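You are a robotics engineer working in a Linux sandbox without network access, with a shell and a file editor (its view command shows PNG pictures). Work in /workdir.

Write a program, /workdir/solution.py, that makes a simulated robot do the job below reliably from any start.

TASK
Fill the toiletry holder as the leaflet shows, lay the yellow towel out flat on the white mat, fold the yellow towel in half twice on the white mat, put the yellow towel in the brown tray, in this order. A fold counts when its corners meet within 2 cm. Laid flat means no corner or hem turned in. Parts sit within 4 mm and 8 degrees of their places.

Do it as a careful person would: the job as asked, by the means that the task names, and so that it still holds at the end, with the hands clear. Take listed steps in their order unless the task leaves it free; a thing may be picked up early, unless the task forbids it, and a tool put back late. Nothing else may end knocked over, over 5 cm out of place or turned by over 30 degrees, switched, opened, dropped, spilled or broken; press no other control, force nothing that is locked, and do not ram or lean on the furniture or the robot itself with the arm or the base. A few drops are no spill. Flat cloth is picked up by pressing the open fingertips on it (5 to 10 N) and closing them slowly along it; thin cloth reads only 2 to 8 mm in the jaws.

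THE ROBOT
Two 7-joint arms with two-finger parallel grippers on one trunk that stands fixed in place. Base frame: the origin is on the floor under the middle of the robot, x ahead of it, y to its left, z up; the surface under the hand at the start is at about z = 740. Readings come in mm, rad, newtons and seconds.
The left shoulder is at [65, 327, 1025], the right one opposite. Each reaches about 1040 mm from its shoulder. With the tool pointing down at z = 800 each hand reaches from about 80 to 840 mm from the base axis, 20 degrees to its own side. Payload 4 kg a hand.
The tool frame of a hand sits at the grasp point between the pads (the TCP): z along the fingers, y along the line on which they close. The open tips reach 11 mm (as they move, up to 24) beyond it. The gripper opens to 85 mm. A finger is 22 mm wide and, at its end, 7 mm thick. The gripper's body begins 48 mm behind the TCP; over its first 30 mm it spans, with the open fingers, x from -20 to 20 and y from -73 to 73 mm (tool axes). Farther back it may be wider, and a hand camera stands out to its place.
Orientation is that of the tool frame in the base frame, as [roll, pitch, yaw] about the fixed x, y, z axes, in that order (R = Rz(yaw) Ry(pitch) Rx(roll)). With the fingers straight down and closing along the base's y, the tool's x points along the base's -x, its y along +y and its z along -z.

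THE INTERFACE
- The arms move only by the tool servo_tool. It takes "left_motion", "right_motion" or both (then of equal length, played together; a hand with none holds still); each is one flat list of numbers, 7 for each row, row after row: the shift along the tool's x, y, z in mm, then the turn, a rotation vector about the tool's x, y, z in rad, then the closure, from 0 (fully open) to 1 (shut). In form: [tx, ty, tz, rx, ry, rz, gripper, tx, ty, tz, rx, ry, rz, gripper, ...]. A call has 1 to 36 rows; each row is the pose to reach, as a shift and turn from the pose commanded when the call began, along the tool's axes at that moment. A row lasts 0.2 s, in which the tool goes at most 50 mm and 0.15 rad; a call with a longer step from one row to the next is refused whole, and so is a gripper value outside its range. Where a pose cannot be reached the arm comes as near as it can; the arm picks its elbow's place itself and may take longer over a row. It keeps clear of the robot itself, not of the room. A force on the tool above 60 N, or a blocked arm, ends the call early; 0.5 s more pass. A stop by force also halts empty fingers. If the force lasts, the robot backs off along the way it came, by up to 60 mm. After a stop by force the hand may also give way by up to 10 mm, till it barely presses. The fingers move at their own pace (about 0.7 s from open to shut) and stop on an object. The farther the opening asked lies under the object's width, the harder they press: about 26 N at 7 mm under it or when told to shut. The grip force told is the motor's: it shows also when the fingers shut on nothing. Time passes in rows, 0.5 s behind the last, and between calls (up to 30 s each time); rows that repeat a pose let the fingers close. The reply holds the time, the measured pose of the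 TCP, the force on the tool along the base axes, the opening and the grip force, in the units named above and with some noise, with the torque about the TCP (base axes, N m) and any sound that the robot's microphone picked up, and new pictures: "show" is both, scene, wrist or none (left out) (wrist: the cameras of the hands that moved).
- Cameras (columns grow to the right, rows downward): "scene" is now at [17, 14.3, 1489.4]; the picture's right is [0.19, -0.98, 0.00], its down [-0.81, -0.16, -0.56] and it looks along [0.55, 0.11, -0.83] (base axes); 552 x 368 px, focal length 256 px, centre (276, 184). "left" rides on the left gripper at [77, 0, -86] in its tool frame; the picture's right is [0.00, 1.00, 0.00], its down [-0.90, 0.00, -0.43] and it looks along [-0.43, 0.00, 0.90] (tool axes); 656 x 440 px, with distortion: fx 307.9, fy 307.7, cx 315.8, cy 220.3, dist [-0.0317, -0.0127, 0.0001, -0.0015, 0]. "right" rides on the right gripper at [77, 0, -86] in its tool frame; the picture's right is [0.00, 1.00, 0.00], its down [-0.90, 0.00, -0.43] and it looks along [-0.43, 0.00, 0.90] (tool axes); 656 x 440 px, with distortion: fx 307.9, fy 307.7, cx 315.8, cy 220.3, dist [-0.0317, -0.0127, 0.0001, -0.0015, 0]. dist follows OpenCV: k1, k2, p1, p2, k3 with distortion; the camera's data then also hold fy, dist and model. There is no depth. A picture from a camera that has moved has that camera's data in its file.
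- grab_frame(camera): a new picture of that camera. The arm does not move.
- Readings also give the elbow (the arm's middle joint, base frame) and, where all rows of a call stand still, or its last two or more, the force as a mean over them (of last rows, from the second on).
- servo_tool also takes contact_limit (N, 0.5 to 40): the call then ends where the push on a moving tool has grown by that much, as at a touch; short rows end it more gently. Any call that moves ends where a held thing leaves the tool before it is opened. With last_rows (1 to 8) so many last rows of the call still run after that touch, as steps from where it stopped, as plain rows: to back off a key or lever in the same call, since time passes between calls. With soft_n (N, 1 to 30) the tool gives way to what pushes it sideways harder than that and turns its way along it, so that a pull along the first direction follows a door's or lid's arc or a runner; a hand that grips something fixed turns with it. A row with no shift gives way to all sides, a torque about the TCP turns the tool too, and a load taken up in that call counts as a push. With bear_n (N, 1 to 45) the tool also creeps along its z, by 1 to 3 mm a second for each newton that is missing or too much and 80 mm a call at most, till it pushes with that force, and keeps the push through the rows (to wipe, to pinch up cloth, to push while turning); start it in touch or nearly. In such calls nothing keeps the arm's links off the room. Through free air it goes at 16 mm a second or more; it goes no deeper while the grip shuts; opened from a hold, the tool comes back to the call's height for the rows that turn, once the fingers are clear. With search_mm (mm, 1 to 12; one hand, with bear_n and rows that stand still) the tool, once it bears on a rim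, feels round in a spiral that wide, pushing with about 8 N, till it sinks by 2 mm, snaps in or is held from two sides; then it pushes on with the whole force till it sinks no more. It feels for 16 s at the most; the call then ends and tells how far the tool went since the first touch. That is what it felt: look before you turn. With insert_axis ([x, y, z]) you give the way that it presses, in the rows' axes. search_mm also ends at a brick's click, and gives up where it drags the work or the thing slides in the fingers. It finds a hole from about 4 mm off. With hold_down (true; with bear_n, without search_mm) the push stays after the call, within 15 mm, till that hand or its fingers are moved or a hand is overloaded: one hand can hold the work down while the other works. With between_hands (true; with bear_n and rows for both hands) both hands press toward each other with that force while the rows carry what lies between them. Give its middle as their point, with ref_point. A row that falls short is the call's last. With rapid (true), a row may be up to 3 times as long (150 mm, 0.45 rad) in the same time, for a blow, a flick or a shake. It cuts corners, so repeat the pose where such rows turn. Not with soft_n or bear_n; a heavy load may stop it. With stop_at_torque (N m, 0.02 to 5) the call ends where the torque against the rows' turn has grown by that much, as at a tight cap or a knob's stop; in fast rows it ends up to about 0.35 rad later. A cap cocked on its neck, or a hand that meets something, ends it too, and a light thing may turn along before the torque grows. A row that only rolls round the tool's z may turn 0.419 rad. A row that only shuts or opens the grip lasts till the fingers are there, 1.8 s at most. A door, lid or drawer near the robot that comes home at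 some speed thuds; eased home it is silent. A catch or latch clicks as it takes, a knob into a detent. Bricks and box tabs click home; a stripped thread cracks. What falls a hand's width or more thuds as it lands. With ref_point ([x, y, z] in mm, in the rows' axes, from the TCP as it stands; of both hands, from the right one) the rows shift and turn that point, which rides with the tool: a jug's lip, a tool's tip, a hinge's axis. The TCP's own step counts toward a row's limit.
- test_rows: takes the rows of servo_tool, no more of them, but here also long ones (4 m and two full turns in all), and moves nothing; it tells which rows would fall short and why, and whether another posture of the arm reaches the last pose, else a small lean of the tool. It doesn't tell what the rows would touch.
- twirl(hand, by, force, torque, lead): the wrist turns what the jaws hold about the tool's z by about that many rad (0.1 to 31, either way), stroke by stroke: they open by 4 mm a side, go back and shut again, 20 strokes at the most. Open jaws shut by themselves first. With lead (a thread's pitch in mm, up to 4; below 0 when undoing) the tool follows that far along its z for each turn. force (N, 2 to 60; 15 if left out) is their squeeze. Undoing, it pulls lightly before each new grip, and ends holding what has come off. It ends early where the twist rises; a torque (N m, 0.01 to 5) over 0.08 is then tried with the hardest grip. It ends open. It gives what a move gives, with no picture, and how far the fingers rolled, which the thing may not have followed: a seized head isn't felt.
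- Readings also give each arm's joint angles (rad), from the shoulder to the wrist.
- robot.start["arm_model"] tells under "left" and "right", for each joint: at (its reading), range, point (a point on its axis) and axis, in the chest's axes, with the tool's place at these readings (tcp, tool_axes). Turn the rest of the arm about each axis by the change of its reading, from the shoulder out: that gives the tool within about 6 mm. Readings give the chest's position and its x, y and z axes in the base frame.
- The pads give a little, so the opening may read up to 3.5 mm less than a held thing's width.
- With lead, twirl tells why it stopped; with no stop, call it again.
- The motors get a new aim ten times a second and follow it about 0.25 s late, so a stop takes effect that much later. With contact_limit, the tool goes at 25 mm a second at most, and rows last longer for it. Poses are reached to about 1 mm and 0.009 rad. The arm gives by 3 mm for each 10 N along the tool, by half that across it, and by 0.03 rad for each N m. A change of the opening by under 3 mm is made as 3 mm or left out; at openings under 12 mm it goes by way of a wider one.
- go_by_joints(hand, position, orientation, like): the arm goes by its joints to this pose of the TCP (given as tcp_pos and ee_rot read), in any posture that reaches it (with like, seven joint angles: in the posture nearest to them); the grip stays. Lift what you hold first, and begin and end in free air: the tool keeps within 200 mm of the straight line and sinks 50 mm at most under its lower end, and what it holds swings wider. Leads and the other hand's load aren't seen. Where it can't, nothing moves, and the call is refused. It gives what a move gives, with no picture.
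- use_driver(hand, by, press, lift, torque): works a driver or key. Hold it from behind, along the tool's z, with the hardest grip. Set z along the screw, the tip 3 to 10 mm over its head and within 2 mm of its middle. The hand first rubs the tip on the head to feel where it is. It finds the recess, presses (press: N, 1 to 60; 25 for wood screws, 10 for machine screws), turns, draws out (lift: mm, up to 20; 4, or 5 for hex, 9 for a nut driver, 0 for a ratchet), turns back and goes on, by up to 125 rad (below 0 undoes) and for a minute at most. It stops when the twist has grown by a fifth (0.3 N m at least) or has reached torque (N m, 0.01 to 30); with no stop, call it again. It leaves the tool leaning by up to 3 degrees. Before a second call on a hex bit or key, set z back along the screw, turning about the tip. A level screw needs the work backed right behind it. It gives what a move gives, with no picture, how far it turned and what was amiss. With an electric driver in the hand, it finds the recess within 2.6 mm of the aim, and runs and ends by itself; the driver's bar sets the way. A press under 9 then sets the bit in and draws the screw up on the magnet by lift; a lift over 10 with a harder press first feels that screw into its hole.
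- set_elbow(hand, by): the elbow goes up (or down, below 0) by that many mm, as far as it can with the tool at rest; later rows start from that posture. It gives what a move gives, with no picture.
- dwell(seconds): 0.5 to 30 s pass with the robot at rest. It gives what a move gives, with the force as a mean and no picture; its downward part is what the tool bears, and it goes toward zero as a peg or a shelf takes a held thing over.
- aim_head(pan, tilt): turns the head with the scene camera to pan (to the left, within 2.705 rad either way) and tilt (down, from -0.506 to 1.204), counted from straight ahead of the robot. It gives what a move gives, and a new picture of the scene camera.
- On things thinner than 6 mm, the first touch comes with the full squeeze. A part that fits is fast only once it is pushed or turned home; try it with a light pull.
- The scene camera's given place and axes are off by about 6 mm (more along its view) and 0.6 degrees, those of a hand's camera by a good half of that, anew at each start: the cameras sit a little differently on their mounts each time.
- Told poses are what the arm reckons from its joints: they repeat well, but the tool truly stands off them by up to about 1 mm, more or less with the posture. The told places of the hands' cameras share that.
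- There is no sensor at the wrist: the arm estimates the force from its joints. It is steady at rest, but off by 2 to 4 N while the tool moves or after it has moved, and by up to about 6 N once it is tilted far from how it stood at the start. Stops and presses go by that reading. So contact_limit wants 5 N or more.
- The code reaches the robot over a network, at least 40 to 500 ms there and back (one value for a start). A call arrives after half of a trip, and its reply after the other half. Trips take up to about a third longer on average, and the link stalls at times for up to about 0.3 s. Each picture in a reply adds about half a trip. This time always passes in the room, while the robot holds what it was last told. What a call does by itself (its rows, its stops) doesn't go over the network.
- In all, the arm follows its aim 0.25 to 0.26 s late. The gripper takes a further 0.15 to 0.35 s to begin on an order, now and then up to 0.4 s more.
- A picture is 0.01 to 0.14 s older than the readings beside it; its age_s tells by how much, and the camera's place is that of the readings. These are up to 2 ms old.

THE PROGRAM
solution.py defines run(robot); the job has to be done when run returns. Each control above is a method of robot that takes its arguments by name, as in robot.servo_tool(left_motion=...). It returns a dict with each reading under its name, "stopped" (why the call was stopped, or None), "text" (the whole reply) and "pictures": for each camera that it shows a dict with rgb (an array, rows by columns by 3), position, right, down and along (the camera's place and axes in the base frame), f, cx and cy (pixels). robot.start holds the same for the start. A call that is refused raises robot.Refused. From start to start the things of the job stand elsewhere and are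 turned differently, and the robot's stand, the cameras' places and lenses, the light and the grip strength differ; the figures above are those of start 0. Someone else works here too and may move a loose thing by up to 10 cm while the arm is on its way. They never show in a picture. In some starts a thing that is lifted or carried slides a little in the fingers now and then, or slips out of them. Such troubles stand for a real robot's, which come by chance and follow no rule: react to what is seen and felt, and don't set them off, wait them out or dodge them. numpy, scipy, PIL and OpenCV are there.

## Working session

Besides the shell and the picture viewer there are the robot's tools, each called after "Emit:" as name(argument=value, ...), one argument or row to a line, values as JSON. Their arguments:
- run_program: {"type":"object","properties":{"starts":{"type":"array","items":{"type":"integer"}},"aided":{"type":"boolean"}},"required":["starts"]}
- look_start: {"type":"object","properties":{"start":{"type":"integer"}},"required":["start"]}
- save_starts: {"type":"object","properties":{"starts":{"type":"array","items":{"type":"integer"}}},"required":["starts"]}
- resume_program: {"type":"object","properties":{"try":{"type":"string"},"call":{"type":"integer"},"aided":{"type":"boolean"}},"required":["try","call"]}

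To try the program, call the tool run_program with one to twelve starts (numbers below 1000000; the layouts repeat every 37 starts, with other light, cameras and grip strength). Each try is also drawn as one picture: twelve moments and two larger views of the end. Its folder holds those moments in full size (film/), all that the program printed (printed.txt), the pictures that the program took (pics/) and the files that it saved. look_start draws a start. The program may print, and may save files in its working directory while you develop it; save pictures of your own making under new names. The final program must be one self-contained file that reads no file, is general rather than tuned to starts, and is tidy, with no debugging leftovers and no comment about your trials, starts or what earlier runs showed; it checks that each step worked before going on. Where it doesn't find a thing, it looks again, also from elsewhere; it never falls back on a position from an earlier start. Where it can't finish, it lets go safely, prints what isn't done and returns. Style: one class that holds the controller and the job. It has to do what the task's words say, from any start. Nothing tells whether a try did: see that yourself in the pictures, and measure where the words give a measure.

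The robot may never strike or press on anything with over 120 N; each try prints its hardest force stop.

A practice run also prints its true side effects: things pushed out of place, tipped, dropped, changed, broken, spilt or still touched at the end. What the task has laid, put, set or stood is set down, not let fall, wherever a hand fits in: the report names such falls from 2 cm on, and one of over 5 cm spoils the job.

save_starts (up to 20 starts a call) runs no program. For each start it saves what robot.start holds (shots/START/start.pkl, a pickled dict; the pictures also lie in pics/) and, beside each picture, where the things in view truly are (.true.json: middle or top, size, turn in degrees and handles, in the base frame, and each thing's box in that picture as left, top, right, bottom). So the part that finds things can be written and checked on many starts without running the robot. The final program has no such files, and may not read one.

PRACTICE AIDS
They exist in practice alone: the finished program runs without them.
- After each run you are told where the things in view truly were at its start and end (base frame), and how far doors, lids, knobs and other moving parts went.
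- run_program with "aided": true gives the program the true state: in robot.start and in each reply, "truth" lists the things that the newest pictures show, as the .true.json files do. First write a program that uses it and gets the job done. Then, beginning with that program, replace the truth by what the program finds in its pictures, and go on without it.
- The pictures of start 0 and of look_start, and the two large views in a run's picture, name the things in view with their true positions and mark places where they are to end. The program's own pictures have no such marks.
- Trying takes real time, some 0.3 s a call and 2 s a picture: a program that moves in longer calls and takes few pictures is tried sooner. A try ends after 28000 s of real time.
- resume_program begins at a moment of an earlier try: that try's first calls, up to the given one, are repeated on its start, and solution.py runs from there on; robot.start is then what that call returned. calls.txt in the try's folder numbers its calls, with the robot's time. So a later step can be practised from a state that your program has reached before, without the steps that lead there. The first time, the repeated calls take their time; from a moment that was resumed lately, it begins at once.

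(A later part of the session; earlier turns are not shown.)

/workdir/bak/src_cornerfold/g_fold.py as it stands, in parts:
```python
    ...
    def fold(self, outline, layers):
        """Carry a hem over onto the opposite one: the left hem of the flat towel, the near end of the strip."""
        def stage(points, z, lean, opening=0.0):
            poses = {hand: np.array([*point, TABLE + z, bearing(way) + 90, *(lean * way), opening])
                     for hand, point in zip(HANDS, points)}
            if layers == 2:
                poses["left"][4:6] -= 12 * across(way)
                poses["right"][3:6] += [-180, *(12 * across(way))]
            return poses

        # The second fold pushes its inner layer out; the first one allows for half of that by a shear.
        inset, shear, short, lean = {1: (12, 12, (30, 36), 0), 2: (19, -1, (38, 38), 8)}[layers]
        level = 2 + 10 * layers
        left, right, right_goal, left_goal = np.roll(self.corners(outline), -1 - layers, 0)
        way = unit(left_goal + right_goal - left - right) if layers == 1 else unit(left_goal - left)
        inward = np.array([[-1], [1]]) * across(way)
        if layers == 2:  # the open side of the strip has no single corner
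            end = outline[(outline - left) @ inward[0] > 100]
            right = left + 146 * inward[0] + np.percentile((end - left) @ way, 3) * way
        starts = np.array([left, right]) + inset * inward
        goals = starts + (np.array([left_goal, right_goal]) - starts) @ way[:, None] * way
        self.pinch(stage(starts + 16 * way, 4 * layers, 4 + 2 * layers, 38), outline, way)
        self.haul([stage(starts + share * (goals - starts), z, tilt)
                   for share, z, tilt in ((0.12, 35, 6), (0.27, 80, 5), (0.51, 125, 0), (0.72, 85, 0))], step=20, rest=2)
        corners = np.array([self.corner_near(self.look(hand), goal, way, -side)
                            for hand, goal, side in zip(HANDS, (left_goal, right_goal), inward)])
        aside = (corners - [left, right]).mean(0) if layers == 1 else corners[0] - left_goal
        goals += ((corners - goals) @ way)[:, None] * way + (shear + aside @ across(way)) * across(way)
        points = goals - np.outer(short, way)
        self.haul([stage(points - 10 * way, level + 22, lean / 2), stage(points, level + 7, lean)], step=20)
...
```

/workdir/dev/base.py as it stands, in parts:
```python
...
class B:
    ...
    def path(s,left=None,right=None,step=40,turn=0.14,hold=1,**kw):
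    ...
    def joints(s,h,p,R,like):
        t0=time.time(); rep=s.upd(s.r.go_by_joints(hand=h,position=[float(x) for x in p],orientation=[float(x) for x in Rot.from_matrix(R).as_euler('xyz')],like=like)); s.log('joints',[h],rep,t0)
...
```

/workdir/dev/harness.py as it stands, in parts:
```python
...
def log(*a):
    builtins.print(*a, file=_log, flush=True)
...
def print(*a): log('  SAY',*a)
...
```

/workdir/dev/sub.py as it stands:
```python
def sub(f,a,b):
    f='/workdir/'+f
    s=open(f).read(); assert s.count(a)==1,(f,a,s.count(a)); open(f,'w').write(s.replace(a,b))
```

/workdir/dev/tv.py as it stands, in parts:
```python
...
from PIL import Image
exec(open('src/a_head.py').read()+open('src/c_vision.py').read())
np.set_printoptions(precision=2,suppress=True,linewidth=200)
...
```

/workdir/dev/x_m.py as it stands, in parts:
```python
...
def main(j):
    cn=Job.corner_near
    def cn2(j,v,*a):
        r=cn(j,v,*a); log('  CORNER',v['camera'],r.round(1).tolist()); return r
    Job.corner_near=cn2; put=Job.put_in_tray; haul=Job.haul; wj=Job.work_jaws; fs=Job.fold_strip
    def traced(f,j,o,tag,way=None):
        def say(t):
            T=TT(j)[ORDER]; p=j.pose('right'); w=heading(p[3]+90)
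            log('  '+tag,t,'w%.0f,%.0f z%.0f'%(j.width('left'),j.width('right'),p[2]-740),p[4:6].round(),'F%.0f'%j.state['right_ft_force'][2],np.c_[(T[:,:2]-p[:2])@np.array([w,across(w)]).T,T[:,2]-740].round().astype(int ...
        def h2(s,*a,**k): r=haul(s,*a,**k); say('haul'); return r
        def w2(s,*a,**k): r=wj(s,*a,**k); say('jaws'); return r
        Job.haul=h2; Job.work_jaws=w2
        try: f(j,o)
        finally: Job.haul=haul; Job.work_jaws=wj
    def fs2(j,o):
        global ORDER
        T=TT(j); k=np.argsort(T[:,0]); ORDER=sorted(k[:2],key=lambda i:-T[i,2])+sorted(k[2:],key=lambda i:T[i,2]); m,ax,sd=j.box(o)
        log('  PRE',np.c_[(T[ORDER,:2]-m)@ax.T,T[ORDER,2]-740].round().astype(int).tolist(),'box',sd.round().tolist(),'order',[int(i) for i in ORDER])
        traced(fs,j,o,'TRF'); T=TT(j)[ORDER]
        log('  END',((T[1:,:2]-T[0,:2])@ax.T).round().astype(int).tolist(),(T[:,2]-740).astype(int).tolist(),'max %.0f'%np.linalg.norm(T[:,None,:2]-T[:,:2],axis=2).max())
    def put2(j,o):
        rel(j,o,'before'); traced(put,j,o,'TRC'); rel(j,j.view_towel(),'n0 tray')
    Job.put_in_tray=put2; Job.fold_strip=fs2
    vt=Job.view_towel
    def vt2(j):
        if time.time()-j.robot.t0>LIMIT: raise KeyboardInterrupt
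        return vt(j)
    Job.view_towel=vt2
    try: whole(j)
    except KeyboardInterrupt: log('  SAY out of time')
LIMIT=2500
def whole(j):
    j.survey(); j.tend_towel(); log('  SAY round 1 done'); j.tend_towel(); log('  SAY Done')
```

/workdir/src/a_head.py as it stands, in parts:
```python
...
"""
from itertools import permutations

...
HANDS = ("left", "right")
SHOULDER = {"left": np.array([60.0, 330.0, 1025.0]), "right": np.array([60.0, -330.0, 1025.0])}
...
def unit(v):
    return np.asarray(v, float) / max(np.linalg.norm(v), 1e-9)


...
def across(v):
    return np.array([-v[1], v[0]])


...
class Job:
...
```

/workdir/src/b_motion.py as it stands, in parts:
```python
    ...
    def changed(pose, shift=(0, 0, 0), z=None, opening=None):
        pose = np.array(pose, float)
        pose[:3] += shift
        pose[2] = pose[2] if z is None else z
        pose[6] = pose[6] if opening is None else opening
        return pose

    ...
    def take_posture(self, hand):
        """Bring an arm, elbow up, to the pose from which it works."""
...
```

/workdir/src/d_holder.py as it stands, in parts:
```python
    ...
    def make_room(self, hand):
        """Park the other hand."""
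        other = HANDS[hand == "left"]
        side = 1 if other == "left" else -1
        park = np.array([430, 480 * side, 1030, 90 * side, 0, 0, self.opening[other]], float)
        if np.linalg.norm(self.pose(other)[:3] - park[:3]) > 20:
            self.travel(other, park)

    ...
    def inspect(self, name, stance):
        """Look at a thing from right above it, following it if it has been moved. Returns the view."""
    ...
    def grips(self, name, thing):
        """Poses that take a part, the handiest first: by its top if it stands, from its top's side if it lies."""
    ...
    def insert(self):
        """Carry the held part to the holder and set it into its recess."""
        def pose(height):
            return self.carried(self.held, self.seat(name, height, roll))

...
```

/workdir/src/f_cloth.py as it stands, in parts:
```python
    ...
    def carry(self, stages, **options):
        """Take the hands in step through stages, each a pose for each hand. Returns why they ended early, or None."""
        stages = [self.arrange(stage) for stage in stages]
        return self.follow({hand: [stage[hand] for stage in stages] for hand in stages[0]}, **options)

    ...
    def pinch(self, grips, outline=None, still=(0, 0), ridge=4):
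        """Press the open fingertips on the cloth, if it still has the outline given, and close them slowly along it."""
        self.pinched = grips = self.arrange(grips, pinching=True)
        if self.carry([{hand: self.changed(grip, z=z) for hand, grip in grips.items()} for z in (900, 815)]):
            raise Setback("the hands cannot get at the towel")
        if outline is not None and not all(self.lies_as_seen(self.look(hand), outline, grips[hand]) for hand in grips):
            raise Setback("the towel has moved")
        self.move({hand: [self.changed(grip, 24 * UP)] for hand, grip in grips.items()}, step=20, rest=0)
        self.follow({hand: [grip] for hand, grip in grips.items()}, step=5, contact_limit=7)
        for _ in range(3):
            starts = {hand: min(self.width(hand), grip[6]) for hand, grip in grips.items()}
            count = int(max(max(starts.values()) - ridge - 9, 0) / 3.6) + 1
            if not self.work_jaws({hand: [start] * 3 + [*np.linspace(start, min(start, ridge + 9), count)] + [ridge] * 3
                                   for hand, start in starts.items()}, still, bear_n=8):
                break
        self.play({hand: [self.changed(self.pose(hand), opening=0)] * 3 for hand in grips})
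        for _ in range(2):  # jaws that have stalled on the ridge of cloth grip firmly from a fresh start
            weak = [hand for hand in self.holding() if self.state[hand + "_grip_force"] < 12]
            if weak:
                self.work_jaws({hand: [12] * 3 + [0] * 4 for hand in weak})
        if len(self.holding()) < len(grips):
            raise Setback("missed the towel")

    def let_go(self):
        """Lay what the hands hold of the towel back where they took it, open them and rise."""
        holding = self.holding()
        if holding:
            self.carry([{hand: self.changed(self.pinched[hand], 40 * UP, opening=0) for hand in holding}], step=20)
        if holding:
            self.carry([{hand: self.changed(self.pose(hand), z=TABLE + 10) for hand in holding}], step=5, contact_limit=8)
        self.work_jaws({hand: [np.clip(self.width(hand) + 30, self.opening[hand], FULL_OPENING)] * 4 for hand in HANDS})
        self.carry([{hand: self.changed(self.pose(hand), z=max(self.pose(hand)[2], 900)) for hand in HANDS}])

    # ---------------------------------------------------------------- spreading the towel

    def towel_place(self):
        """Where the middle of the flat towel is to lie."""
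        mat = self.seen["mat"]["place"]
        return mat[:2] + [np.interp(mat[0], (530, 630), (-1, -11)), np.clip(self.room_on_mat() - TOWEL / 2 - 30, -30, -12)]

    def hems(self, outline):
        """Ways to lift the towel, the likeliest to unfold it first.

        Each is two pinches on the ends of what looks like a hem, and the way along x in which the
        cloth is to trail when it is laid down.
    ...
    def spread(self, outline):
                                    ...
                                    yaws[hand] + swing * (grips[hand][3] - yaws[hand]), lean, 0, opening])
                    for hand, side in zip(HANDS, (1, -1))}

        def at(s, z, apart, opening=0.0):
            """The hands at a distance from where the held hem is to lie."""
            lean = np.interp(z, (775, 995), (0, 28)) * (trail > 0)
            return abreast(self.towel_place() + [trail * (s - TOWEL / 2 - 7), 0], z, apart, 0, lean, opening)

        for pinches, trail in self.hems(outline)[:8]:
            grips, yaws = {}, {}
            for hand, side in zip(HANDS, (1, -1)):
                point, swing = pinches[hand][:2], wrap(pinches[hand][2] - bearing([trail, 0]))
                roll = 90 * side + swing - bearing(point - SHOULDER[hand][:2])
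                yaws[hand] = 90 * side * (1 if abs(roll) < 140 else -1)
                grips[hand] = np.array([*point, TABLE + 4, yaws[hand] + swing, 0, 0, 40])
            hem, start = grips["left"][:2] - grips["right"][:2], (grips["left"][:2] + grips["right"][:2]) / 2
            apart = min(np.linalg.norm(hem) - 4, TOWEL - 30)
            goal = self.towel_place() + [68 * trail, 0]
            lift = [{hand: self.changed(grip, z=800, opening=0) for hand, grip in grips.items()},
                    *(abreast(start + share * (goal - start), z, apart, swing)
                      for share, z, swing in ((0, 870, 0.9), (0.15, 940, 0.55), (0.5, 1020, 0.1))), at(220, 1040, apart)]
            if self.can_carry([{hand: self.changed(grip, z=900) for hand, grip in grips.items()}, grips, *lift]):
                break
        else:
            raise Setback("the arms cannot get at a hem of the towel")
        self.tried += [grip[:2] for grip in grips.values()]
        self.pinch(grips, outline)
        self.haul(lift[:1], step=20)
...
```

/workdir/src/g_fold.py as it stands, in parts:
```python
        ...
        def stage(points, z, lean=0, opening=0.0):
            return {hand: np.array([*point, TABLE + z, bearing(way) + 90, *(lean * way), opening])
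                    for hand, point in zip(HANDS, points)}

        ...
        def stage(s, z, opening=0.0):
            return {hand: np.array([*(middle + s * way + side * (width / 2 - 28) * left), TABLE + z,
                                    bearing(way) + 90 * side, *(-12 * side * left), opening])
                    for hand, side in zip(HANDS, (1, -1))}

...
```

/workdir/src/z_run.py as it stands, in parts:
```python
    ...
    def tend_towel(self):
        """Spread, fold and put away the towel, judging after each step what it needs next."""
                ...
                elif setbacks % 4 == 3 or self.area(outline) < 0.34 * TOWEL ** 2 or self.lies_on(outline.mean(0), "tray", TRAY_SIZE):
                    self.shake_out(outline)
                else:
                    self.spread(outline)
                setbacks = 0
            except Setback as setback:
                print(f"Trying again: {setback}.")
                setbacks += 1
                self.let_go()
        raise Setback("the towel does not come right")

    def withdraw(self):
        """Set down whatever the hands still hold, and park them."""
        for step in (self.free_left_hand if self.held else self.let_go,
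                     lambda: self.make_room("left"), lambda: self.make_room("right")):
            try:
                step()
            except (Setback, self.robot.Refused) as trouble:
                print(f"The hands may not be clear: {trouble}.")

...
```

```bash
cd /workdir; python3 dev/f3.py 075 076 078 080 | cut -c1-150 ; grep -ho "bear_n': [0-9]*" runs/0[3-8]*/log.txt | sort | uniq -c; for r in 03 04 05 06 07 08; do grep -l "bear_n': 1[0-9]" runs/$r*/log.txt | tr '\n' ' '; done
```

```text
76:19 Nb=2 x455 w 5.3  3.6  3.1  3.1 z 8 F 8| pre -13,-10, -1   0,-14,  7 | shut   2,-10,  0   0,-10, 16 | air   0,-10,  0   0, -9, 17| end -23 gap  2
76:27 Nb=2 x499 w 5.6  3.6  3.2  3.2 z 7 F 8| pre -13, -7, -3   1,-11,  5 | shut   3, -6,  0   1, -6, 15 | air   0, -7,  0   0, -7, 14| end -22 gap  2
78:54 Nb=1 x419 w 5.6  4.0  3.5  3.5 z 6 F 9| pre -17,  0, -2  -6, -8,  3 | shut   2,  1,  1   0,-12, 21 | air  -1,  1,  1   0,-12, 21| end -28 gap  3
75:12 Nb=0 x416 w 4.9  4.0  3.6  3.6 z 7 F 7| pre -15,-13, -3   0,-12,  5 | shut   3,-11,  0   1, -7, 16 | air  -1,-12, -4   0, -8, 15| end -20 gap  2
76:45 Nb=0 x506 w 5.2  4.1  3.7  3.7 z 6 F 8| pre -13, -1, -1   3,-10,  7 | shut   1,  2,  0   1, -7, 12 | air  -1,  2,  1   0, -8, 13| end  -8 gap  2
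75:15 Nb=1 x412 w 5.6  3.8  3.8  3.8 z 7 F 8| pre -13,  0, -1   0,-10,  3 | shut   1,  1, -2   1, -8, 11 | air  -2,  2, -2   0, -7, 11| end -19 gap  2
76:25 Nb=1 x406 w 6.3  5.9  3.8  3.8 z 6 F 8| pre -12, -5,  2   2,-14,  1 | shut   3,  3, 16   4,-15,  9 | air  -1,  4, 17   0,-14, 10| end  -3 gap  1
80:72 Nb=1 x430 w 5.8  4.5  3.8  3.8 z 6 F 7| pre -11, -1, -2   1,-11,  3 | shut   2, -2,  0   2,-13, 10 | air  -1, -2,  0   0,-13, 10| end -12 gap  1
76:29 Nb=2 x514 w 3.7  4.0  4.0  4.0 z 6 F 7| pre -11, -4, -2   5, -8,  3 | shut   1, -2,  5   2, -7, 12 | air   0, -3,  5   1, -8, 13| end  -8 gap  2
76:41 Nb=0 x418 w 6.0  4.3  4.0  4.0 z 7 F 6| pre -12,-12, -2   0,-14,  6 | shut   4,-12,  1   1, -7, 19 | air   0,-12,  1   0, -7, 19| end -20 gap  2
75:13 Nb=1 x450 w 6.5  6.5  4.1  4.1 z 6 F 8| pre -11, -2, -1   0, -9,  4 | shut   3, -1,  8   4,-13, 10 | air  -1, -1,  9   0,-12, 10| end -11 gap  1
76:19 Nb=1 x454 w 6.0  6.0  4.1  4.1 z 7 F 8| pre -13, -8, -2   0, -1,  3 | shut   0, -7, -1   2,  0, 13 | air  -1, -7, -1   0,  0, 13| end -13 gap  1
76:33 Nb=2 x402 w 6.0  6.0  4.3  4.3 z 7 F 8| pre -12, -7, -2   0,-12,  6 | shut   4, -7,  2   4,-10, 12 | air  -1, -5,  3   0, -9, 13| end -16 gap  2
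80:68 Nb=1 x418 w 6.5  6.5  4.3  4.3 z 7 F 9| pre -12, -3, -2  -2, -8,  3 | shut   2,  0, -2   4,-15, 13 | air  -1,  0, -1   1,-15, 12| end -18 gap  1
76:45 Nb=3 x507 w 7.0  7.0  4.4  4.4 z 6 F 8| pre -11,  1,  0  -1,-15, -1 | shut   2,  4,  7   2,-18,  9 | air  -1,  4,  8   0,-17, 10| end  -7 gap  1
78:39 Nb=0 x421 w 7.7  7.7  4.4  4.4 z 8 F 9| pre -16,-13, -2   0,-13,  6 | shut   1,-16, 12   2,-11, 19 | air   0,-16, 12   1,-11, 18| end -14 gap  1
76:36 Nb=3 x507 w 6.5  5.2  4.7  4.7 z 6 F10| pre  -9, -8, -1   2, -7,  4 | shut   1, -7,  1   2, -8, 12 | air  -1, -7,  2   0, -7, 12| end -13 gap  3
75:19 Nb=0 x466 w 6.0  6.0  4.8  4.8 z 7 F 9| pre -11,-10,  0   3,-13,  8 | shut   0,-11, 12   3,-13, 14 | air  -1,-11, 14   1,-12, 13| end -10 gap  2
76:46 Nb=0 x413 w 6.7  6.7  4.8  4.8 z 7 F 8| pre -15,-14, -3   2,-12,  4 | shut   1,-15, -1   2,-10, 12 | air  -1,-15, -1   0,-10, 12| end  -9 gap  1
76:46 Nb=1 x418 w 6.1  6.1  4.8  4.8 z 6 F 9| pre -13,  1, -3  -5,-14,  2 | shut   1,  3, -1   1,-19, 17 | air  -1,  3, -1   1,-19, 17| end -11 gap  2
78:50 Nb=0 x469 w 6.1  6.1  4.8  4.8 z 8 F 8| pre -15,-13,  0   3,-13,  4 | shut   0,-10,  6   2,-10, 14 | air  -1,-10,  5   1,-10, 13| end -10 gap  1
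80:58 Nb=1 x424 w 7.1  6.8  4.8  4.8 z 6 F 8| pre -14,  0, -3  -4,-15,  0 | shut   0,  5,  0   4,-16, 10 | air  -2,  5, -1   1,-15, 10| end   0 gap  2
75:1  Nb=0 x501 w 6.8  6.8  5.2  5.2 z 7 F 8| pre -11, -7, -1   3,-14,  6 | shut   1, -4, 10   4,-12, 12 | air   0, -5, 10   1,-13, 11| end -10 gap  2
76:27 Nb=0 x508 w 7.6  6.4  5.6  5.6 z 7 F 9| pre -14,-11, -3   0,-13,  4 | shut   1,-11, -2   3,-11, 16 | air  -1,-11, -2   1,-11, 17| end  -8 gap  1
80:63 Nb=1 x449 w 6.8  6.8  5.6  5.6 z 8 F10| pre -13, -1, -3  -5, -9,  4 | shut   3,  2, -2   2,-15, 18 | air  -2,  2, -2   0,-13, 18| end -21 gap  2
80:69 Nb=1 x418 w 7.3  7.3  5.9  5.9 z 6 F 8| pre -13, -7, -3   2,-14,  2 | shut   1, -7,  0   4,-16, 11 | air  -1, -7,  0   0,-16, 11| end  -7 gap  1
75:6  Nb=0 x507 w 6.4  6.4  6.0  6.0 z 7 F 8| pre -14, -8, -4   0,-12,  7 | shut   2, -8, -2   3,-11, 16 | air  -1, -8, -2   1,-11, 16| end  -5 gap  1
76:23 Nb=0 x508 w 6.7  6.7  6.3  6.3 z 7 F 9| pre -14,-12, -3   1,-13,  7 | shut   0,-12,  0   3,-12, 16 | air  -2,-12,  0   1,-12, 15| end  -9 gap  1
76:23 Nb=0 x510 w 7.6  7.6  6.3  6.3 z 8 F 7| pre -13,-13, -3   2,-11,  3 | shut   0,-11,  0   3,-11, 14 | air  -2,-12,  0   2,-11, 13| end  -5 gap  1
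76:25 Nb=3 x414 w 6.6  6.6  6.3  6.3 z 6 F 7| pre -11, -4, -2   4,-11,  3 | shut   1, -4,  0   3,-12, 10 | air  -1, -5,  0   0,-13, 11| end  -6 gap  2
78:51 Nb=1 x506 w 7.3  7.3  6.3  6.3 z 7 F 8| pre -17, -4, -2  -6,-10,  4 | shut   0, -4,  0   2,-14, 17 | air  -2, -4,  0   0,-13, 19| end -13 gap  1
75:16 Nb=1 x414 w 6.7  6.7  6.4  6.4 z 7 F 9| pre -14, -3, -4  -6,-10,  5 | shut   1, -2, -2   2,-12, 17 | air  -2, -3, -1   1,-12, 18| end -11 gap  2
78:38 Nb=3 x507 w 6.8  6.8  6.4  6.4 z 7 F 6| pre -14, -8, -1  -4,-10,  6 | shut   0, -9, -1   0,-11, 23 | air  -2, -9,  0   0, -9, 23| end -16 gap  1
78:52 Nb=1 x408 w 6.8  6.8  6.4  6.4 z 7 F 8| pre -16, -4, -3  -5,-10,  6 | shut   1, -2,  0   1,-11, 21 | air  -1, -3,  0   0,-11, 22| end -14 gap  1
80:67 Nb=0 x419 w 7.9  6.8  6.4  6.4 z 6 F 9| pre -13,-11, -3   3,-13,  5 | shut   1,-11, -1   3,-11, 14 | air  -2,-12, -1   2,-11, 14| end  -5 gap   
76:29 Nb=0 x510 w 6.5  6.5  6.5  6.5 z 7 F 8| pre -12,-10, -2   4,-13,  4 | shut   1,-10, -1   3,-13, 14 | air  -1,-10, -1   2,-13, 13| end  -8 gap  1
76:36 Nb=0 x505 w 6.8  6.8  6.5  6.5 z 7 F 9| pre -12,-13,  0   4,-14,  4 | shut   0, -8,  1   3,-11, 15 | air  -2, -8,  1   2,-11, 14| end  -9 gap   
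76:36 Nb=3 x503 w 7.3  7.3  6.5  6.5 z 7 F 8| pre -13, -6, -2  -4,-10,  4 | shut   0, -7, -2   2,-11, 15 | air  -2, -6, -1   0, -9, 16| end  -8 gap  1
76:41 Nb=2 x404 w 7.6  7.6  6.5  6.5 z 7 F 8| pre -11, -6, -2   4,-11,  6 | shut   1, -3,  4   3,-12, 14 | air  -1, -3,  4   1,-13, 13| end  -8 gap  1
78:44 Nb=3 x509 w 7.1  7.1  6.5  6.5 z 7 F 6| pre -15, -7, -3  -7,-10,  5 | shut   0, -6, -1   0,-11, 23 | air  -1, -6,  0   0, -8, 22| end -17 gap  1
78:49 Nb=0 x419 w 8.8  8.1  6.5  6.5 z 8 F10| pre -16, -8, -2  -1,-13,  6 | shut   0, -7,  0   2,-12, 19 | air  -1, -8,  0   1,-12, 19| end  -4 gap  1
80:71 Nb=0 x418 w 6.8  6.8  6.5  6.5 z 7 F 8| pre -13,-11, -3   4,-13,  4 | shut   1, -9,  0   4,-12, 14 | air  -1,-10,  0   2,-12, 13| end  -3 gap  1
78:48 Nb=1 x415 w 8.2  8.2  6.6  6.6 z 6 F 7| pre -17, -5, -3 -11,-11,  2 | shut   0, -4,  1  -1,-14, 25 | air  -1, -4,  1   0,-12, 25| end -19 gap  2
76:22 Nb=0 x421 w 7.7  7.7  6.7  6.7 z 6 F 6| pre -13, -9, -3   0,-11,  5 | shut   1,-10, -1   1, -8, 17 | air  -1,-11, -1   0, -8, 19| end  -6 gap  1
76:22 Nb=2 x426 w 9.0  9.0  6.7  6.7 z 7 F 9| pre -13, -7, -4   0,-11,  4 | shut   3, -7, -2   5,-11, 17 | air   0, -7, -1   2,-11, 18| end  -4 gap  1
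78:42 Nb=0 x426 w 8.7  8.7  6.7  6.7 z 7 F 8| pre -17, -4, -3  -2,-10,  3 | shut   0, -3,  0   1, -9, 21 | air  -2, -3,  0   0, -9, 21| end  -6 gap  1
76:33 Nb=0 x414 w 7.2  7.2  6.8  6.8 z 6 F 9| pre -12,-10, -2   2,-13,  6 | shut   0,-10, -1   3,-12, 15 | air  -2, -9, -1   2,-11, 14| end  -5 gap  1
80:57 Nb=1 x462 w 7.2  7.2  6.8  6.8 z 6 F 9| pre -13, -3, -2   2,-13,  2 | shut   1, -3,  0   3,-15, 11 | air  -2, -3, -1   0,-15, 10| end  -7 gap  1
78:47 Nb=1 x422 w 7.1  7.1  6.9  6.9 z 8 F 9| pre -17, -1, -1  -3, -8,  4 | shut   3, -1, -1   4,-12, 17 | air  -2,  0,  0   0,-10, 17| end -14 gap  2
80:74 Nb=0 x419 w 8.4  8.4  6.9  6.9 z 8 F 8| pre -15,-11, -4  -2,-13,  6 | shut   0,-11, -2   2,-12, 19 | air  -1,-11, -3   1, -9, 19| end  -7 gap  1
76:29 Nb=2 x491 w 7.8  7.8  7.1  7.8 z 8 F 8| pre   4,-111, -1   1,-121,  3 | shut   0,-97, -2  -2,-104,  3 | air   0,-97, -2  -2,-104,  3| end -32 ga
76:33 Nb=0 x659 w 7.6  7.6  7.2  7.6 z 8 F 8| pre -294,-53, -2 -295,-79, -2 | shut -293,-40, -2 -292,-58,  3 | air -293,-40, -2 -292,-58,  3| end  26 
80:55 Nb=0 x418 w 7.7  7.7  7.2  7.2 z 6 F 8| pre -12, -6, -3   3,-10,  6 | shut   2, -6,  0   5,-10, 14 | air  -1, -7,  0   2,-10, 14| end  -5 gap  1
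80:65 Nb=1 x420 w 8.7  8.7  7.2  7.2 z 7 F 6| pre -15, -2, -4  -1, -9,  3 | shut   0, -1, -2   4,-12, 14 | air  -2, -3, -2   1,-14, 15| end  -6 gap  1
80:61 Nb=0 x464 w 8.1  8.1  7.3  7.3 z 7 F 8| pre -13, -8, -3   1,-12,  5 | shut   1, -7, -1   4,-11, 15 | air  -1, -7,  0   3,-11, 15| end  -3 gap  1
78:43 Nb=0 x518 w10.1  8.7  7.6  7.6 z 8 F10| pre -16,-13, -2  -1,-14,  5 | shut   0, -9,  4   0, -9, 22 | air  -1, -8,  5   0, -7, 23| end  -7 gap  1
     12 bear_n': 10
     13 bear_n': 14
      1 bear_n': 3
     13 bear_n': 4
      6 bear_n': 5
      2 bear_n': 7
    737 bear_n': 8
runs/044_start27/log.txt runs/057_start2/log.txt runs/075_start15/log.txt runs/075_start6/log.txt runs/080_start61/log.txt runs/082_start81/log.txt runs/082_start86/log.txt runs/086_start0/log.txt runs/086_start13/log.txt runs/086_start14/log.txt runs/086_start15/log.txt runs/086_start17/log.txt runs/086_start2/log.txt runs/086_start21/log.txt runs/086_start31/log.txt runs/086_start32/log.txt runs/086_start35/log.txt runs/086_start8/log.txt runs/086_start9/log.txt 
```

```bash
cd /workdir; grep -n -A28 "OUT from 142" runs/090_start46/log.txt | cut -c1-330 | grep -v TOWEL; grep -n "def make_room" -A16 src/d_holder.py src/c_vision.py | cut -d- -f3-; grep -B3 -A3 "not come along: out of reach" runs/090_start39/log.txt | cut -c1-300
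```

```text
229:  OUT from 142 area 0.43 box [321. 161.] fill 0.69 rel [ 18. -22.] hems [308. 115. 257. 108.] tips [19.  6. 40. 35.  7. 23.] folds None gaps [34, 161, 167, 180, 193, 320] open 0.45
230-146 test right hand would fall short: row 7 (row 7: joint 7 at its end (1 is at the shoulder); short by 20.0 mm and 1.536 rad; no clear posture reaches the last pose from here; it does with the tool turned by [0.157, 0.175, 0.122] rad about the base axes) 956
231-  . can_carry [[{left: [430.3 196.3 900.   95.9   0.    0.   40. ], right: [421.6  92.4 900.   87.6   0.    0.   40. ]}, {left: [430.3 196.3 744.   95.9   0.    0.   40. ], right: [421.6  92.4 744.   87.6   0.    0.   40. ]}, {left: [430.3 196.3 800.   95.9   0.    0.    0. ], right: [421.6  92.4 800.   87.6   0.    0.    0.
232-147 test right hand would fall short: row 7 (row 7: joint 6, 7 at its end (1 is at the shoulder); short by 19.0 mm and 1.78 rad; no clear posture reaches the last pose from here; it does with the tool turned by [0.192, 0.192, 0.0] rad about the base axes) 959
233-  . can_carry [[{left: [690.5 103.9 900.   24.5   0.    0.   40. ], right: [515.8  68.5 900.   70.    0.    0.   40. ]}, {left: [690.5 103.9 744.   24.5   0.    0.   40. ], right: [515.8  68.5 744.   70.    0.    0.   40. ]}, {left: [690.5 103.9 800.   24.5   0.    0.    0. ], right: [515.8  68.5 800.   70.    0.    0.    0.
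234-148 test every row is in reach 960
235-  . can_carry [[{left: [515.8  68.5 900.   70.    0.    0.   40. ], right: [690.5 103.9 900.   24.5   0.    0.   40. ]}, {left: [515.8  68.5 744.   70.    0.    0.   40. ], right: [690.5 103.9 744.   24.5   0.    0.   40. ]}, {left: [515.8  68.5 800.   70.    0.    0.    0. ], right: [690.5 103.9 800.   24.5   0.    0.    0.
236-149 servo  l n21 p[514.4, 70.4, 932.4] F[0.4, 0.0, 0.1] w39.3 g0.2 | r n21 p[688.5, 102.7, 923.5] F[1.4, -1.5, -1.8] w39.9 g0.1  398.4 965
237-    > left hand out of reach, approached as far as the arm can: row 17 (row 17: the arm would meet the other arm; short by 9.0 mm and 0.052 rad)
238-  SAY Trying again: the hands cannot get at the towel.
239-150 servo  l n4 p[514.4, 70.5, 932.4] F[0.4, 0.5, -0.2] w69.3 g0.0 | r n4 p[688.6, 102.2, 924.5] F[1.5, -1.9, -1.8] w69.9 g0.2  400.6 967
240-151 servo  l n2 p[514.4, 70.4, 932.4] F[0.5, 0.3, 0.0] w69.3 g0.0 | r n2 p[688.5, 102.2, 924.4] F[1.5, -1.9, -1.8] w69.9 g0.0  401.8 968
241-152 servo  r n19 p[688.5, 102.2, 924.4] F[1.5, -1.9, -1.8] w69.9 g0.2  402.8 970
242-    > right hand out of reach, approached as far as the arm can: row 1 (row 1: the arm would meet the other arm; short by 24.0 mm and 0.0 rad)
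243-  SAY Trying again: a move ended early: out of reach.
244-153 servo  l n4 p[514.4, 70.5, 932.4] F[0.6, 0.5, 0.0] w85.3 g0.1 | r n4 p[688.5, 102.2, 924.4] F[1.5, -1.9, -1.7] w85.3 g0.1  405.3 972
245-154 servo  l n2 p[514.4, 70.5, 932.4] F[0.5, 0.3, 0.1] w85.3 g0.0 | r n2 p[688.5, 102.2, 924.4] F[1.4, -1.9, -1.7] w85.3 g0.1  406.5 974
246-155 servo  r n19 p[688.5, 102.2, 924.4] F[1.4, -1.9, -1.8] w85.3 g0.1  407.6 976
247-    > right hand out of reach, approached as far as the arm can: row 1 (row 1: the arm would meet the other arm; short by 24.0 mm and 0.0 rad)
248-  SAY Trying again: a move ended early: out of reach.
249-156 servo  l n4 p[514.6, 70.5, 933.7] F[1.3, -0.3, -0.3] w85.3 g0.0 | r n4 p[688.5, 102.2, 924.4] F[1.5, -1.9, -1.7] w85.3 g0.0  409.2 978
250-157 servo  l n2 p[514.6, 70.5, 933.6] F[1.3, -0.3, -0.4] w85.3 g0.1 | r n2 p[688.5, 102.2, 924.4] F[1.5, -1.9, -1.8] w85.3 g0.1  410.4 980
251-158 servo  r n19 p[688.5, 102.2, 924.4] F[1.4, -1.9, -1.8] w85.3 g0.0  411.5 982
252-    > right hand out of reach, approached as far as the arm can: row 1 (row 1: the arm would meet the other arm; short by 24.0 mm and 0.0 rad)
253-  SAY Trying again: a move ended early: out of reach.
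254-159 servo  l n4 p[514.6, 70.5, 933.6] F[1.3, -0.5, -0.2] w85.3 g0.0 | r n4 p[688.5, 102.3, 925.1] F[1.4, -1.7, -1.7] w85.3 g0.1  413.2 984
255-160 servo  l n2 p[514.6, 70.5, 933.6] F[1.2, -0.2, -0.3] w85.3 g0.1 | r n2 p[688.5, 102.3, 925.0] F[1.4, -1.7, -1.7] w85.3 g0.1  414.5 985
256-161 servo  r n19 p[688.5, 102.3, 925.0] F[1.4, -1.7, -1.7] w85.3 g0.1  415.5 988
257-    > right hand out of reach, approached as far as the arm can: row 1 (row 1: the arm would meet the other arm; short by 23.0 mm and 0.0 rad)
src/d_holder.py:3:    def make_room(self, hand):
        """Park the other hand."""
        other = HANDS[hand == "left"]
        side = 1 if other == "left" else -1
        park = np.array([430, 480 * side, 1030, 90 * side, 0, 0, self.opening[other]], float)
        if np.linalg.norm(self.pose(other)[:3] - park[:3]) > 20:
            self.travel(other, park)

    def search(self, names):
        """Look over the table from one place after another until all the named things are seen."""
        for name in names:
            self.seen.pop(name, None)
        for hand, x, y, yaw in (("left", 560, 460, 90), ("left", 520, 600, 60), ("left", 600, 280, 90),
                                ("left", 430, 380, 0), ("left", 700, 450, 20), ("left", 560, 120, 45),
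                                ("left", 480, 720, 90), ("right", 560, -150, -60), ("right", 560, -420, -60)):
            self.make_room(hand)
            self.travel(hand, self.within_reach(hand, np.array([x, y, 1090, yaw, 0, 0, self.opening[hand]], float)))
227 servo  l n14 p[652.9, 123.9, 935.6] F[6.8, 13.3, -8.1] w6.8 g20.0 | r n14 p[650.9, 27.3, 934.8] F[-6.5, -13.6, 6.1] w3.5 g38.8  559.8 1601
    > right hand out of reach, approached as far as the arm can: row 5 (row 5: the arm would meet the other arm; short by 15.0 mm and 0.017 rad)
      TOWEL [[659, 25, 902], [691, 82, 875], [505, 36, 748], [493, 43, 750]] 0.3 929.0
  SAY Trying again: the towel has not come along: out of reach.
228 servo  l n8 p[675.0, 119.3, 808.1] F[4.6, 10.5, -7.7] w6.8 g19.2 | r n8 p[658.8, 21.7, 809.0] F[-4.4, -10.9, 9.0] w3.5 g38.6  562.0 1610
      TOWEL [[665, 18, 776], [695, 54, 749], [505, 36, 748], [493, 43, 750]] 0.34 802.0
229 servo {'contact_limit': 8} l n9 p[676.5, 117.2, 780.5] F[4.0, 8.5, -0.5] w7.3 g19.7 | r n9 p[658.7, 21.0, 776.7] F[-2.6, -7.9, 11.7] w3.5 g38.5  564.5 1622
```

```bash
cd /workdir; cat src/c_vision.py | sed -n 1,110p; grep -h "TRF jaws" runs/090*/log.txt | awk '{print $3}' | tr '\n' ' ' | cut -c1-900
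```

```text
    # ---------------------------------------------------------------- cameras

    def look(self, camera):
        reply = self.robot.grab_frame(camera=camera)
        self.state.update(reply)
        return self.view_of(camera, reply["pictures"][camera])

    def view_of(self, camera, picture):
        """A picture in white light, with its camera's data."""
        dist = picture.get("dist")
        view = {"camera": camera, "origin": np.array(picture["position"], float),
                "axes": np.array([picture[k] for k in ("right", "down", "along")], float).T,
                "focal": np.array([picture["f"], picture.get("fy") or picture["f"]], float),
                "centre": np.array([picture["cx"], picture["cy"]], float),
                "dist": np.zeros(5) if dist is None else np.array(dist, float)}
        rgb = cv2.GaussianBlur(np.asarray(picture["rgb"], np.float32) / 255, (0, 0), 0.6)
        if camera not in self.gain:
            table = self.from_above(view, rgb, (650, 50), 600, TABLE, 8).reshape(-1, 3)
            table = table[table[:, 1] > 0.24]
            redness = table[:, 0] / table[:, 1]
            self.gain[camera] = TABLE_RGB / np.median(table[redness < np.percentile(redness, 8) + 0.05], axis=0)
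        view["rgb"] = (rgb * self.gain[camera]).astype(np.float32)
        view["hsv"] = cv2.cvtColor(view["rgb"], cv2.COLOR_RGB2HSV)
        view["glare"] = rgb[..., 0] > 0.96
        return view

    def lens(self, view, mount=None):
        """The camera's place and axes, corrected for how it sits on its mount."""
        mount = self.mount[view["camera"]] if mount is None else mount
        return view["origin"] + view["axes"] @ mount[:3], view["axes"] @ turn(mount[3:])

    def project(self, view, points, mount=None):
        origin, axes = self.lens(view, mount)
        local = (points - origin) @ axes
        x, y = np.moveaxis(local[..., :2] / np.maximum(local[..., 2:], 1e-3), -1, 0).clip(-1.6, 1.6)
        k1, k2, p1, p2, k3 = view["dist"]
        r = np.minimum(x * x + y * y, 2.0)
        radial = 1 + r * (k1 + r * (k2 + r * k3))
        return view["centre"] + view["focal"] * np.stack(
            [x * radial + 2 * p1 * x * y + p2 * (r + 2 * x * x), y * radial + p1 * (r + 2 * y * y) + 2 * p2 * x * y], -1)

    def onto(self, view, pixel, z):
        """Where the ray through a pixel meets the level z."""
        origin, axes = self.lens(view)
        flat = ((np.asarray(pixel, float) - view["centre"]) / view["focal"]).reshape(1, 1, 2)
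        ray = axes @ np.append(cv2.undistortPoints(flat, np.eye(3), view["dist"]), 1)
        return origin + ray * (z - origin[2]) / min(ray[2], -1e-3)

    @staticmethod
    def sample(image, pixels, outside=0.0):
        return cv2.remap(np.asarray(image, np.float32), pixels.astype(np.float32), None, cv2.INTER_LINEAR,
                         borderMode=cv2.BORDER_CONSTANT, borderValue=(outside,) * 3)

    def from_above(self, view, image, middle, half, z, scale, outside=0.0):
        """The image laid on the level z; columns run along x and rows along y."""
        steps = np.arange(-round(half / scale), round(half / scale) + 1) * scale
        x, y = np.meshgrid(middle[0] + steps, middle[1] + steps)
        return self.sample(image, self.project(view, np.stack([x, y, np.full_like(x, z, float)], -1)), outside)

    @staticmethod
    def mask(view, name, strict=True):
        """Where a view shows the colour of the named thing."""
        hue, tolerance, pale, strong, dark = COLOURS[name]
        h, s, v = np.moveaxis(view["hsv"], -1, 0)
        if not strict:
            tolerance, pale, strong = 2 * tolerance, 0.7 * pale, 1.2 * strong
        mask = (abs(wrap(h - hue)) <= tolerance) & (s >= pale) & (s <= strong) & (v >= dark)
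        if name == "orange":
            mask |= (abs(h - 29) <= 4) & (s > 0.5) & (v >= dark)  # yellower where the light falls on it
        if name in ("holder", "towel"):
            mask |= view["glare"] & (h > hue) & (h < 80) & (s > 0.6 * pale)  # greener where the red is overexposed
        if name == "holder" and strict and mask.any():
            mask &= v > 0.66 * np.percentile(v[mask], 80)  # its recesses are darker
        return mask

    @staticmethod
    def likeness(view, name):
        """An image that drops at the outline of the named thing."""
        rgb = view["rgb"]
        if name == "mat":
            return rgb[..., 0] / 2
        chroma = rgb.max(-1) - rgb.min(-1)
        off = np.radians(abs(wrap(view["hsv"][..., 0] - COLOURS[name][0])))
        if name in ("holder", "towel", "tray"):
            return chroma * np.cos(off)
        return np.maximum(chroma * (np.cos(off) - 1.5 * np.sin(off)), -0.02)

    # ---------------------------------------------------------------- finding rigid things

    @staticmethod
    def rests(name):
        """For each side that a thing can lie on, the upright one first, the turns that it can have."""
        half, full = range(0, 180, 10), range(0, 360, 12)
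        sides = {"soap": [((0, 0, 0), half), ((90, 0, 0), half), ((0, 90, 0), half)],
                 "holder": [((0, 0, 0), range(0, 360, 4))], "tray": [((0, 0, 0), range(-45, 45, 4))],
                 "mat": [((0, 0, 0), range(-12, 13, 3))]}.get(name, [((0, 0, 0), [0]), ((0, 90, 0), full)])
        return [[turn(yaw * UP) @ turn(side) for yaw in yaws] for side, yaws in sides]

    @staticmethod
    def recess(name):
        """The rim of a part's recess, in the holder's frame."""
        if name == "soap":
            rim = np.array([[26, 11, 0], [-26, 11, 0], [-26, -11, 0], [26, -11, 0]])
        else:
            rim = ring(17, 0)
        return rim + [*LEAFLET[name], HOLDER_SIZE[2] / 2]

    def spot(self, view, name, rests, near, within):
        """The place and turn at which the thing's silhouette best covers its colour, or None."""
        mask = self.mask(view, name)
w13,12 w12,13 w12,12 w11,10 w52,56 w11,11 w11,13 w52,50 w12,12 w10,10 w10,12 w10,12 w10,12 w12,11 w11,12 w10,12 w12,12 w12,14 w12,12 w12,12 w12,10 w12,11 w12,11 w10,12 w12,12 w10,11 w11,11 w22,28 w20,19 w12,12 w11,12 w11,11 
```

```bash
cd /workdir; cp -r src bak/src_middlelift; cp bak/src_cornerfold/g_fold.py src/g_fold.py; cat dev/sub.py; diff bak/src_cornerfold/z_run.py src/z_run.py; diff bak/src_cornerfold/f_cloth.py src/f_cloth.py
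python3 - <<'E'
import sys; sys.path.insert(0,'dev')
from sub import sub
import inspect; print(inspect.signature(sub))
E
```

```text
def sub(f,a,b):
    f='/workdir/'+f
    s=open(f).read(); assert s.count(a)==1,(f,a,s.count(a)); open(f,'w').write(s.replace(a,b))
47,49c47,49
<                     self.fold(outline, reached + 1)
<                 elif setbacks % 4 == 3 or self.lies_on(outline.mean(0), "tray", TRAY_SIZE):
<                     self.bring_to_mat(outline)
---
>                     (self.fold_flat_towel, self.fold_strip)[reached](outline)
>                 elif setbacks % 4 == 3 or self.area(outline) < 0.34 * TOWEL ** 2 or self.lies_on(outline.mean(0), "tray", TRAY_SIZE):
>                     self.shake_out(outline)
44,45c44,45
<     def pinch(self, grips, outline, still=(0, 0), ridge=4):
<         """Press the open fingertips on the cloth and close them slowly along it."""
---
>     def pinch(self, grips, outline=None, still=(0, 0), ridge=4):
>         """Press the open fingertips on the cloth, if it still has the outline given, and close them slowly along it."""
49,51c49,50
<         for hand, grip in grips.items():
<             if not self.lies_as_seen(self.look(hand), outline, grip):
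<                 raise Setback("the towel has moved")
---
>         if outline is not None and not all(self.lies_as_seen(self.look(hand), outline, grips[hand]) for hand in grips):
>             raise Setback("the towel has moved")
(f, a, b)
```

```bash
cd /workdir; python3 - <<'E'
import sys; sys.path.insert(0,'dev')
from sub import sub
sub('src/z_run.py','(self.fold_flat_towel, self.fold_strip)[reached](outline)','self.fold(outline, reached + 1)')
sub('src/g_fold.py','''        def stage(points, z, lean, opening=0.0):''','''        def stage(points, z, lean, opening=0.0, upright=0):''')
sub('src/g_fold.py','''                poses["left"][4:6] -= 12 * across(way)
                poses["right"][3:6] += [-180, *(12 * across(way))]''','''                poses["left"][4:6] -= (12 + 9 * upright) * across(way)
                poses["right"][3:6] += [-180, *((12 - 11 * upright) * across(way))]''')
sub('src/g_fold.py','''        self.pinch(stage(starts + 16 * way, 4 * layers, 4 + 2 * layers, 38), outline, way)''','''        self.pinch(stage(starts + 16 * way, 4 * layers, 5 + layers, 38, 1), outline, way, force=6 + 2 * layers)''')
sub('src/g_fold.py','right = left + 146 * inward[0]','right = left + 148 * inward[0]')
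sub('src/f_cloth.py','still=(0, 0), ridge=4):','still=(0, 0), ridge=4, force=8):')
sub('src/f_cloth.py','still, bear_n=8)','still, bear_n=force)')
sub('src/f_cloth.py','''            hem, start = grips["left"][:2] - grips["right"][:2], (grips["left"][:2] + grips["right"][:2]) / 2
''','''            hem, start = grips["left"][:2] - grips["right"][:2], (grips["left"][:2] + grips["right"][:2]) / 2
            forearms = [grips[hand][:2] + 150 * unit((SHOULDER[hand] - grips[hand][:3])[:2]) for hand in HANDS]
            if min(np.linalg.norm(grips[hand][:2] - forearm) for hand, forearm in zip(HANDS, forearms[::-1])) < 135:
                continue
''')
sub('src/f_cloth.py','self.hems(outline)[:8]','self.hems(outline)[:12]')
sub('src/f_cloth.py','''        self.carry([{hand: self.changed(self.pose(hand), z=max(self.pose(hand)[2], 900)) for hand in HANDS}])
''','''        self.carry([{hand: self.changed(self.pose(hand), z=max(self.pose(hand)[2], 900)) for hand in HANDS}])

    def part_hands(self):
        """Park both hands; one that is hemmed in by the other waits till that one has gone, or goes by its joints."""
        for hand in HANDS:
            with suppress(Setback):
                self.make_room(hand)
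        for hand, other in zip(HANDS, HANDS[::-1]):
            try:
                self.make_room(other)
            except Setback:
                self.take_posture(hand)
''')
sub('src/a_head.py','from itertools import permutations','from contextlib import suppress\nfrom itertools import permutations')
sub('src/z_run.py','''                self.let_go()
        raise''','''                self.let_go()
                self.part_hands()
        raise''')
sub('src/z_run.py','''        for step in (self.free_left_hand if self.held else self.let_go,
                     lambda: self.make_room("left"), lambda: self.make_room("right")):''','''        for step in (self.free_left_hand if self.held else self.let_go, self.part_hands):''')
sub('dev/x_m.py','fs=Job.fold_strip','fs=Job.fold')
sub('dev/x_m.py','''    def fs2(j,o):
        global ORDER
''','''    def fs2(j,o,n):
        global ORDER
        if n==1: return fs(j,o,n)
''')
sub('dev/x_m.py',"traced(fs,j,o,'TRF')","traced(lambda j,o:fs(j,o,2),j,o,'TRF')")
sub('dev/x_m.py','Job.fold_strip=fs2','Job.fold=fs2')
sub('dev/x_m.py','LIMIT=2500','LIMIT=1000')
sub('dev/x_m.py',"j.tend_towel(); log('  SAY round 1 done'); j.tend_towel();","j.tend_towel();")
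E
dev/mk.sh dev/x_m.py
```

```text
1553 solution.py
smoke ok: go_by_joints
```

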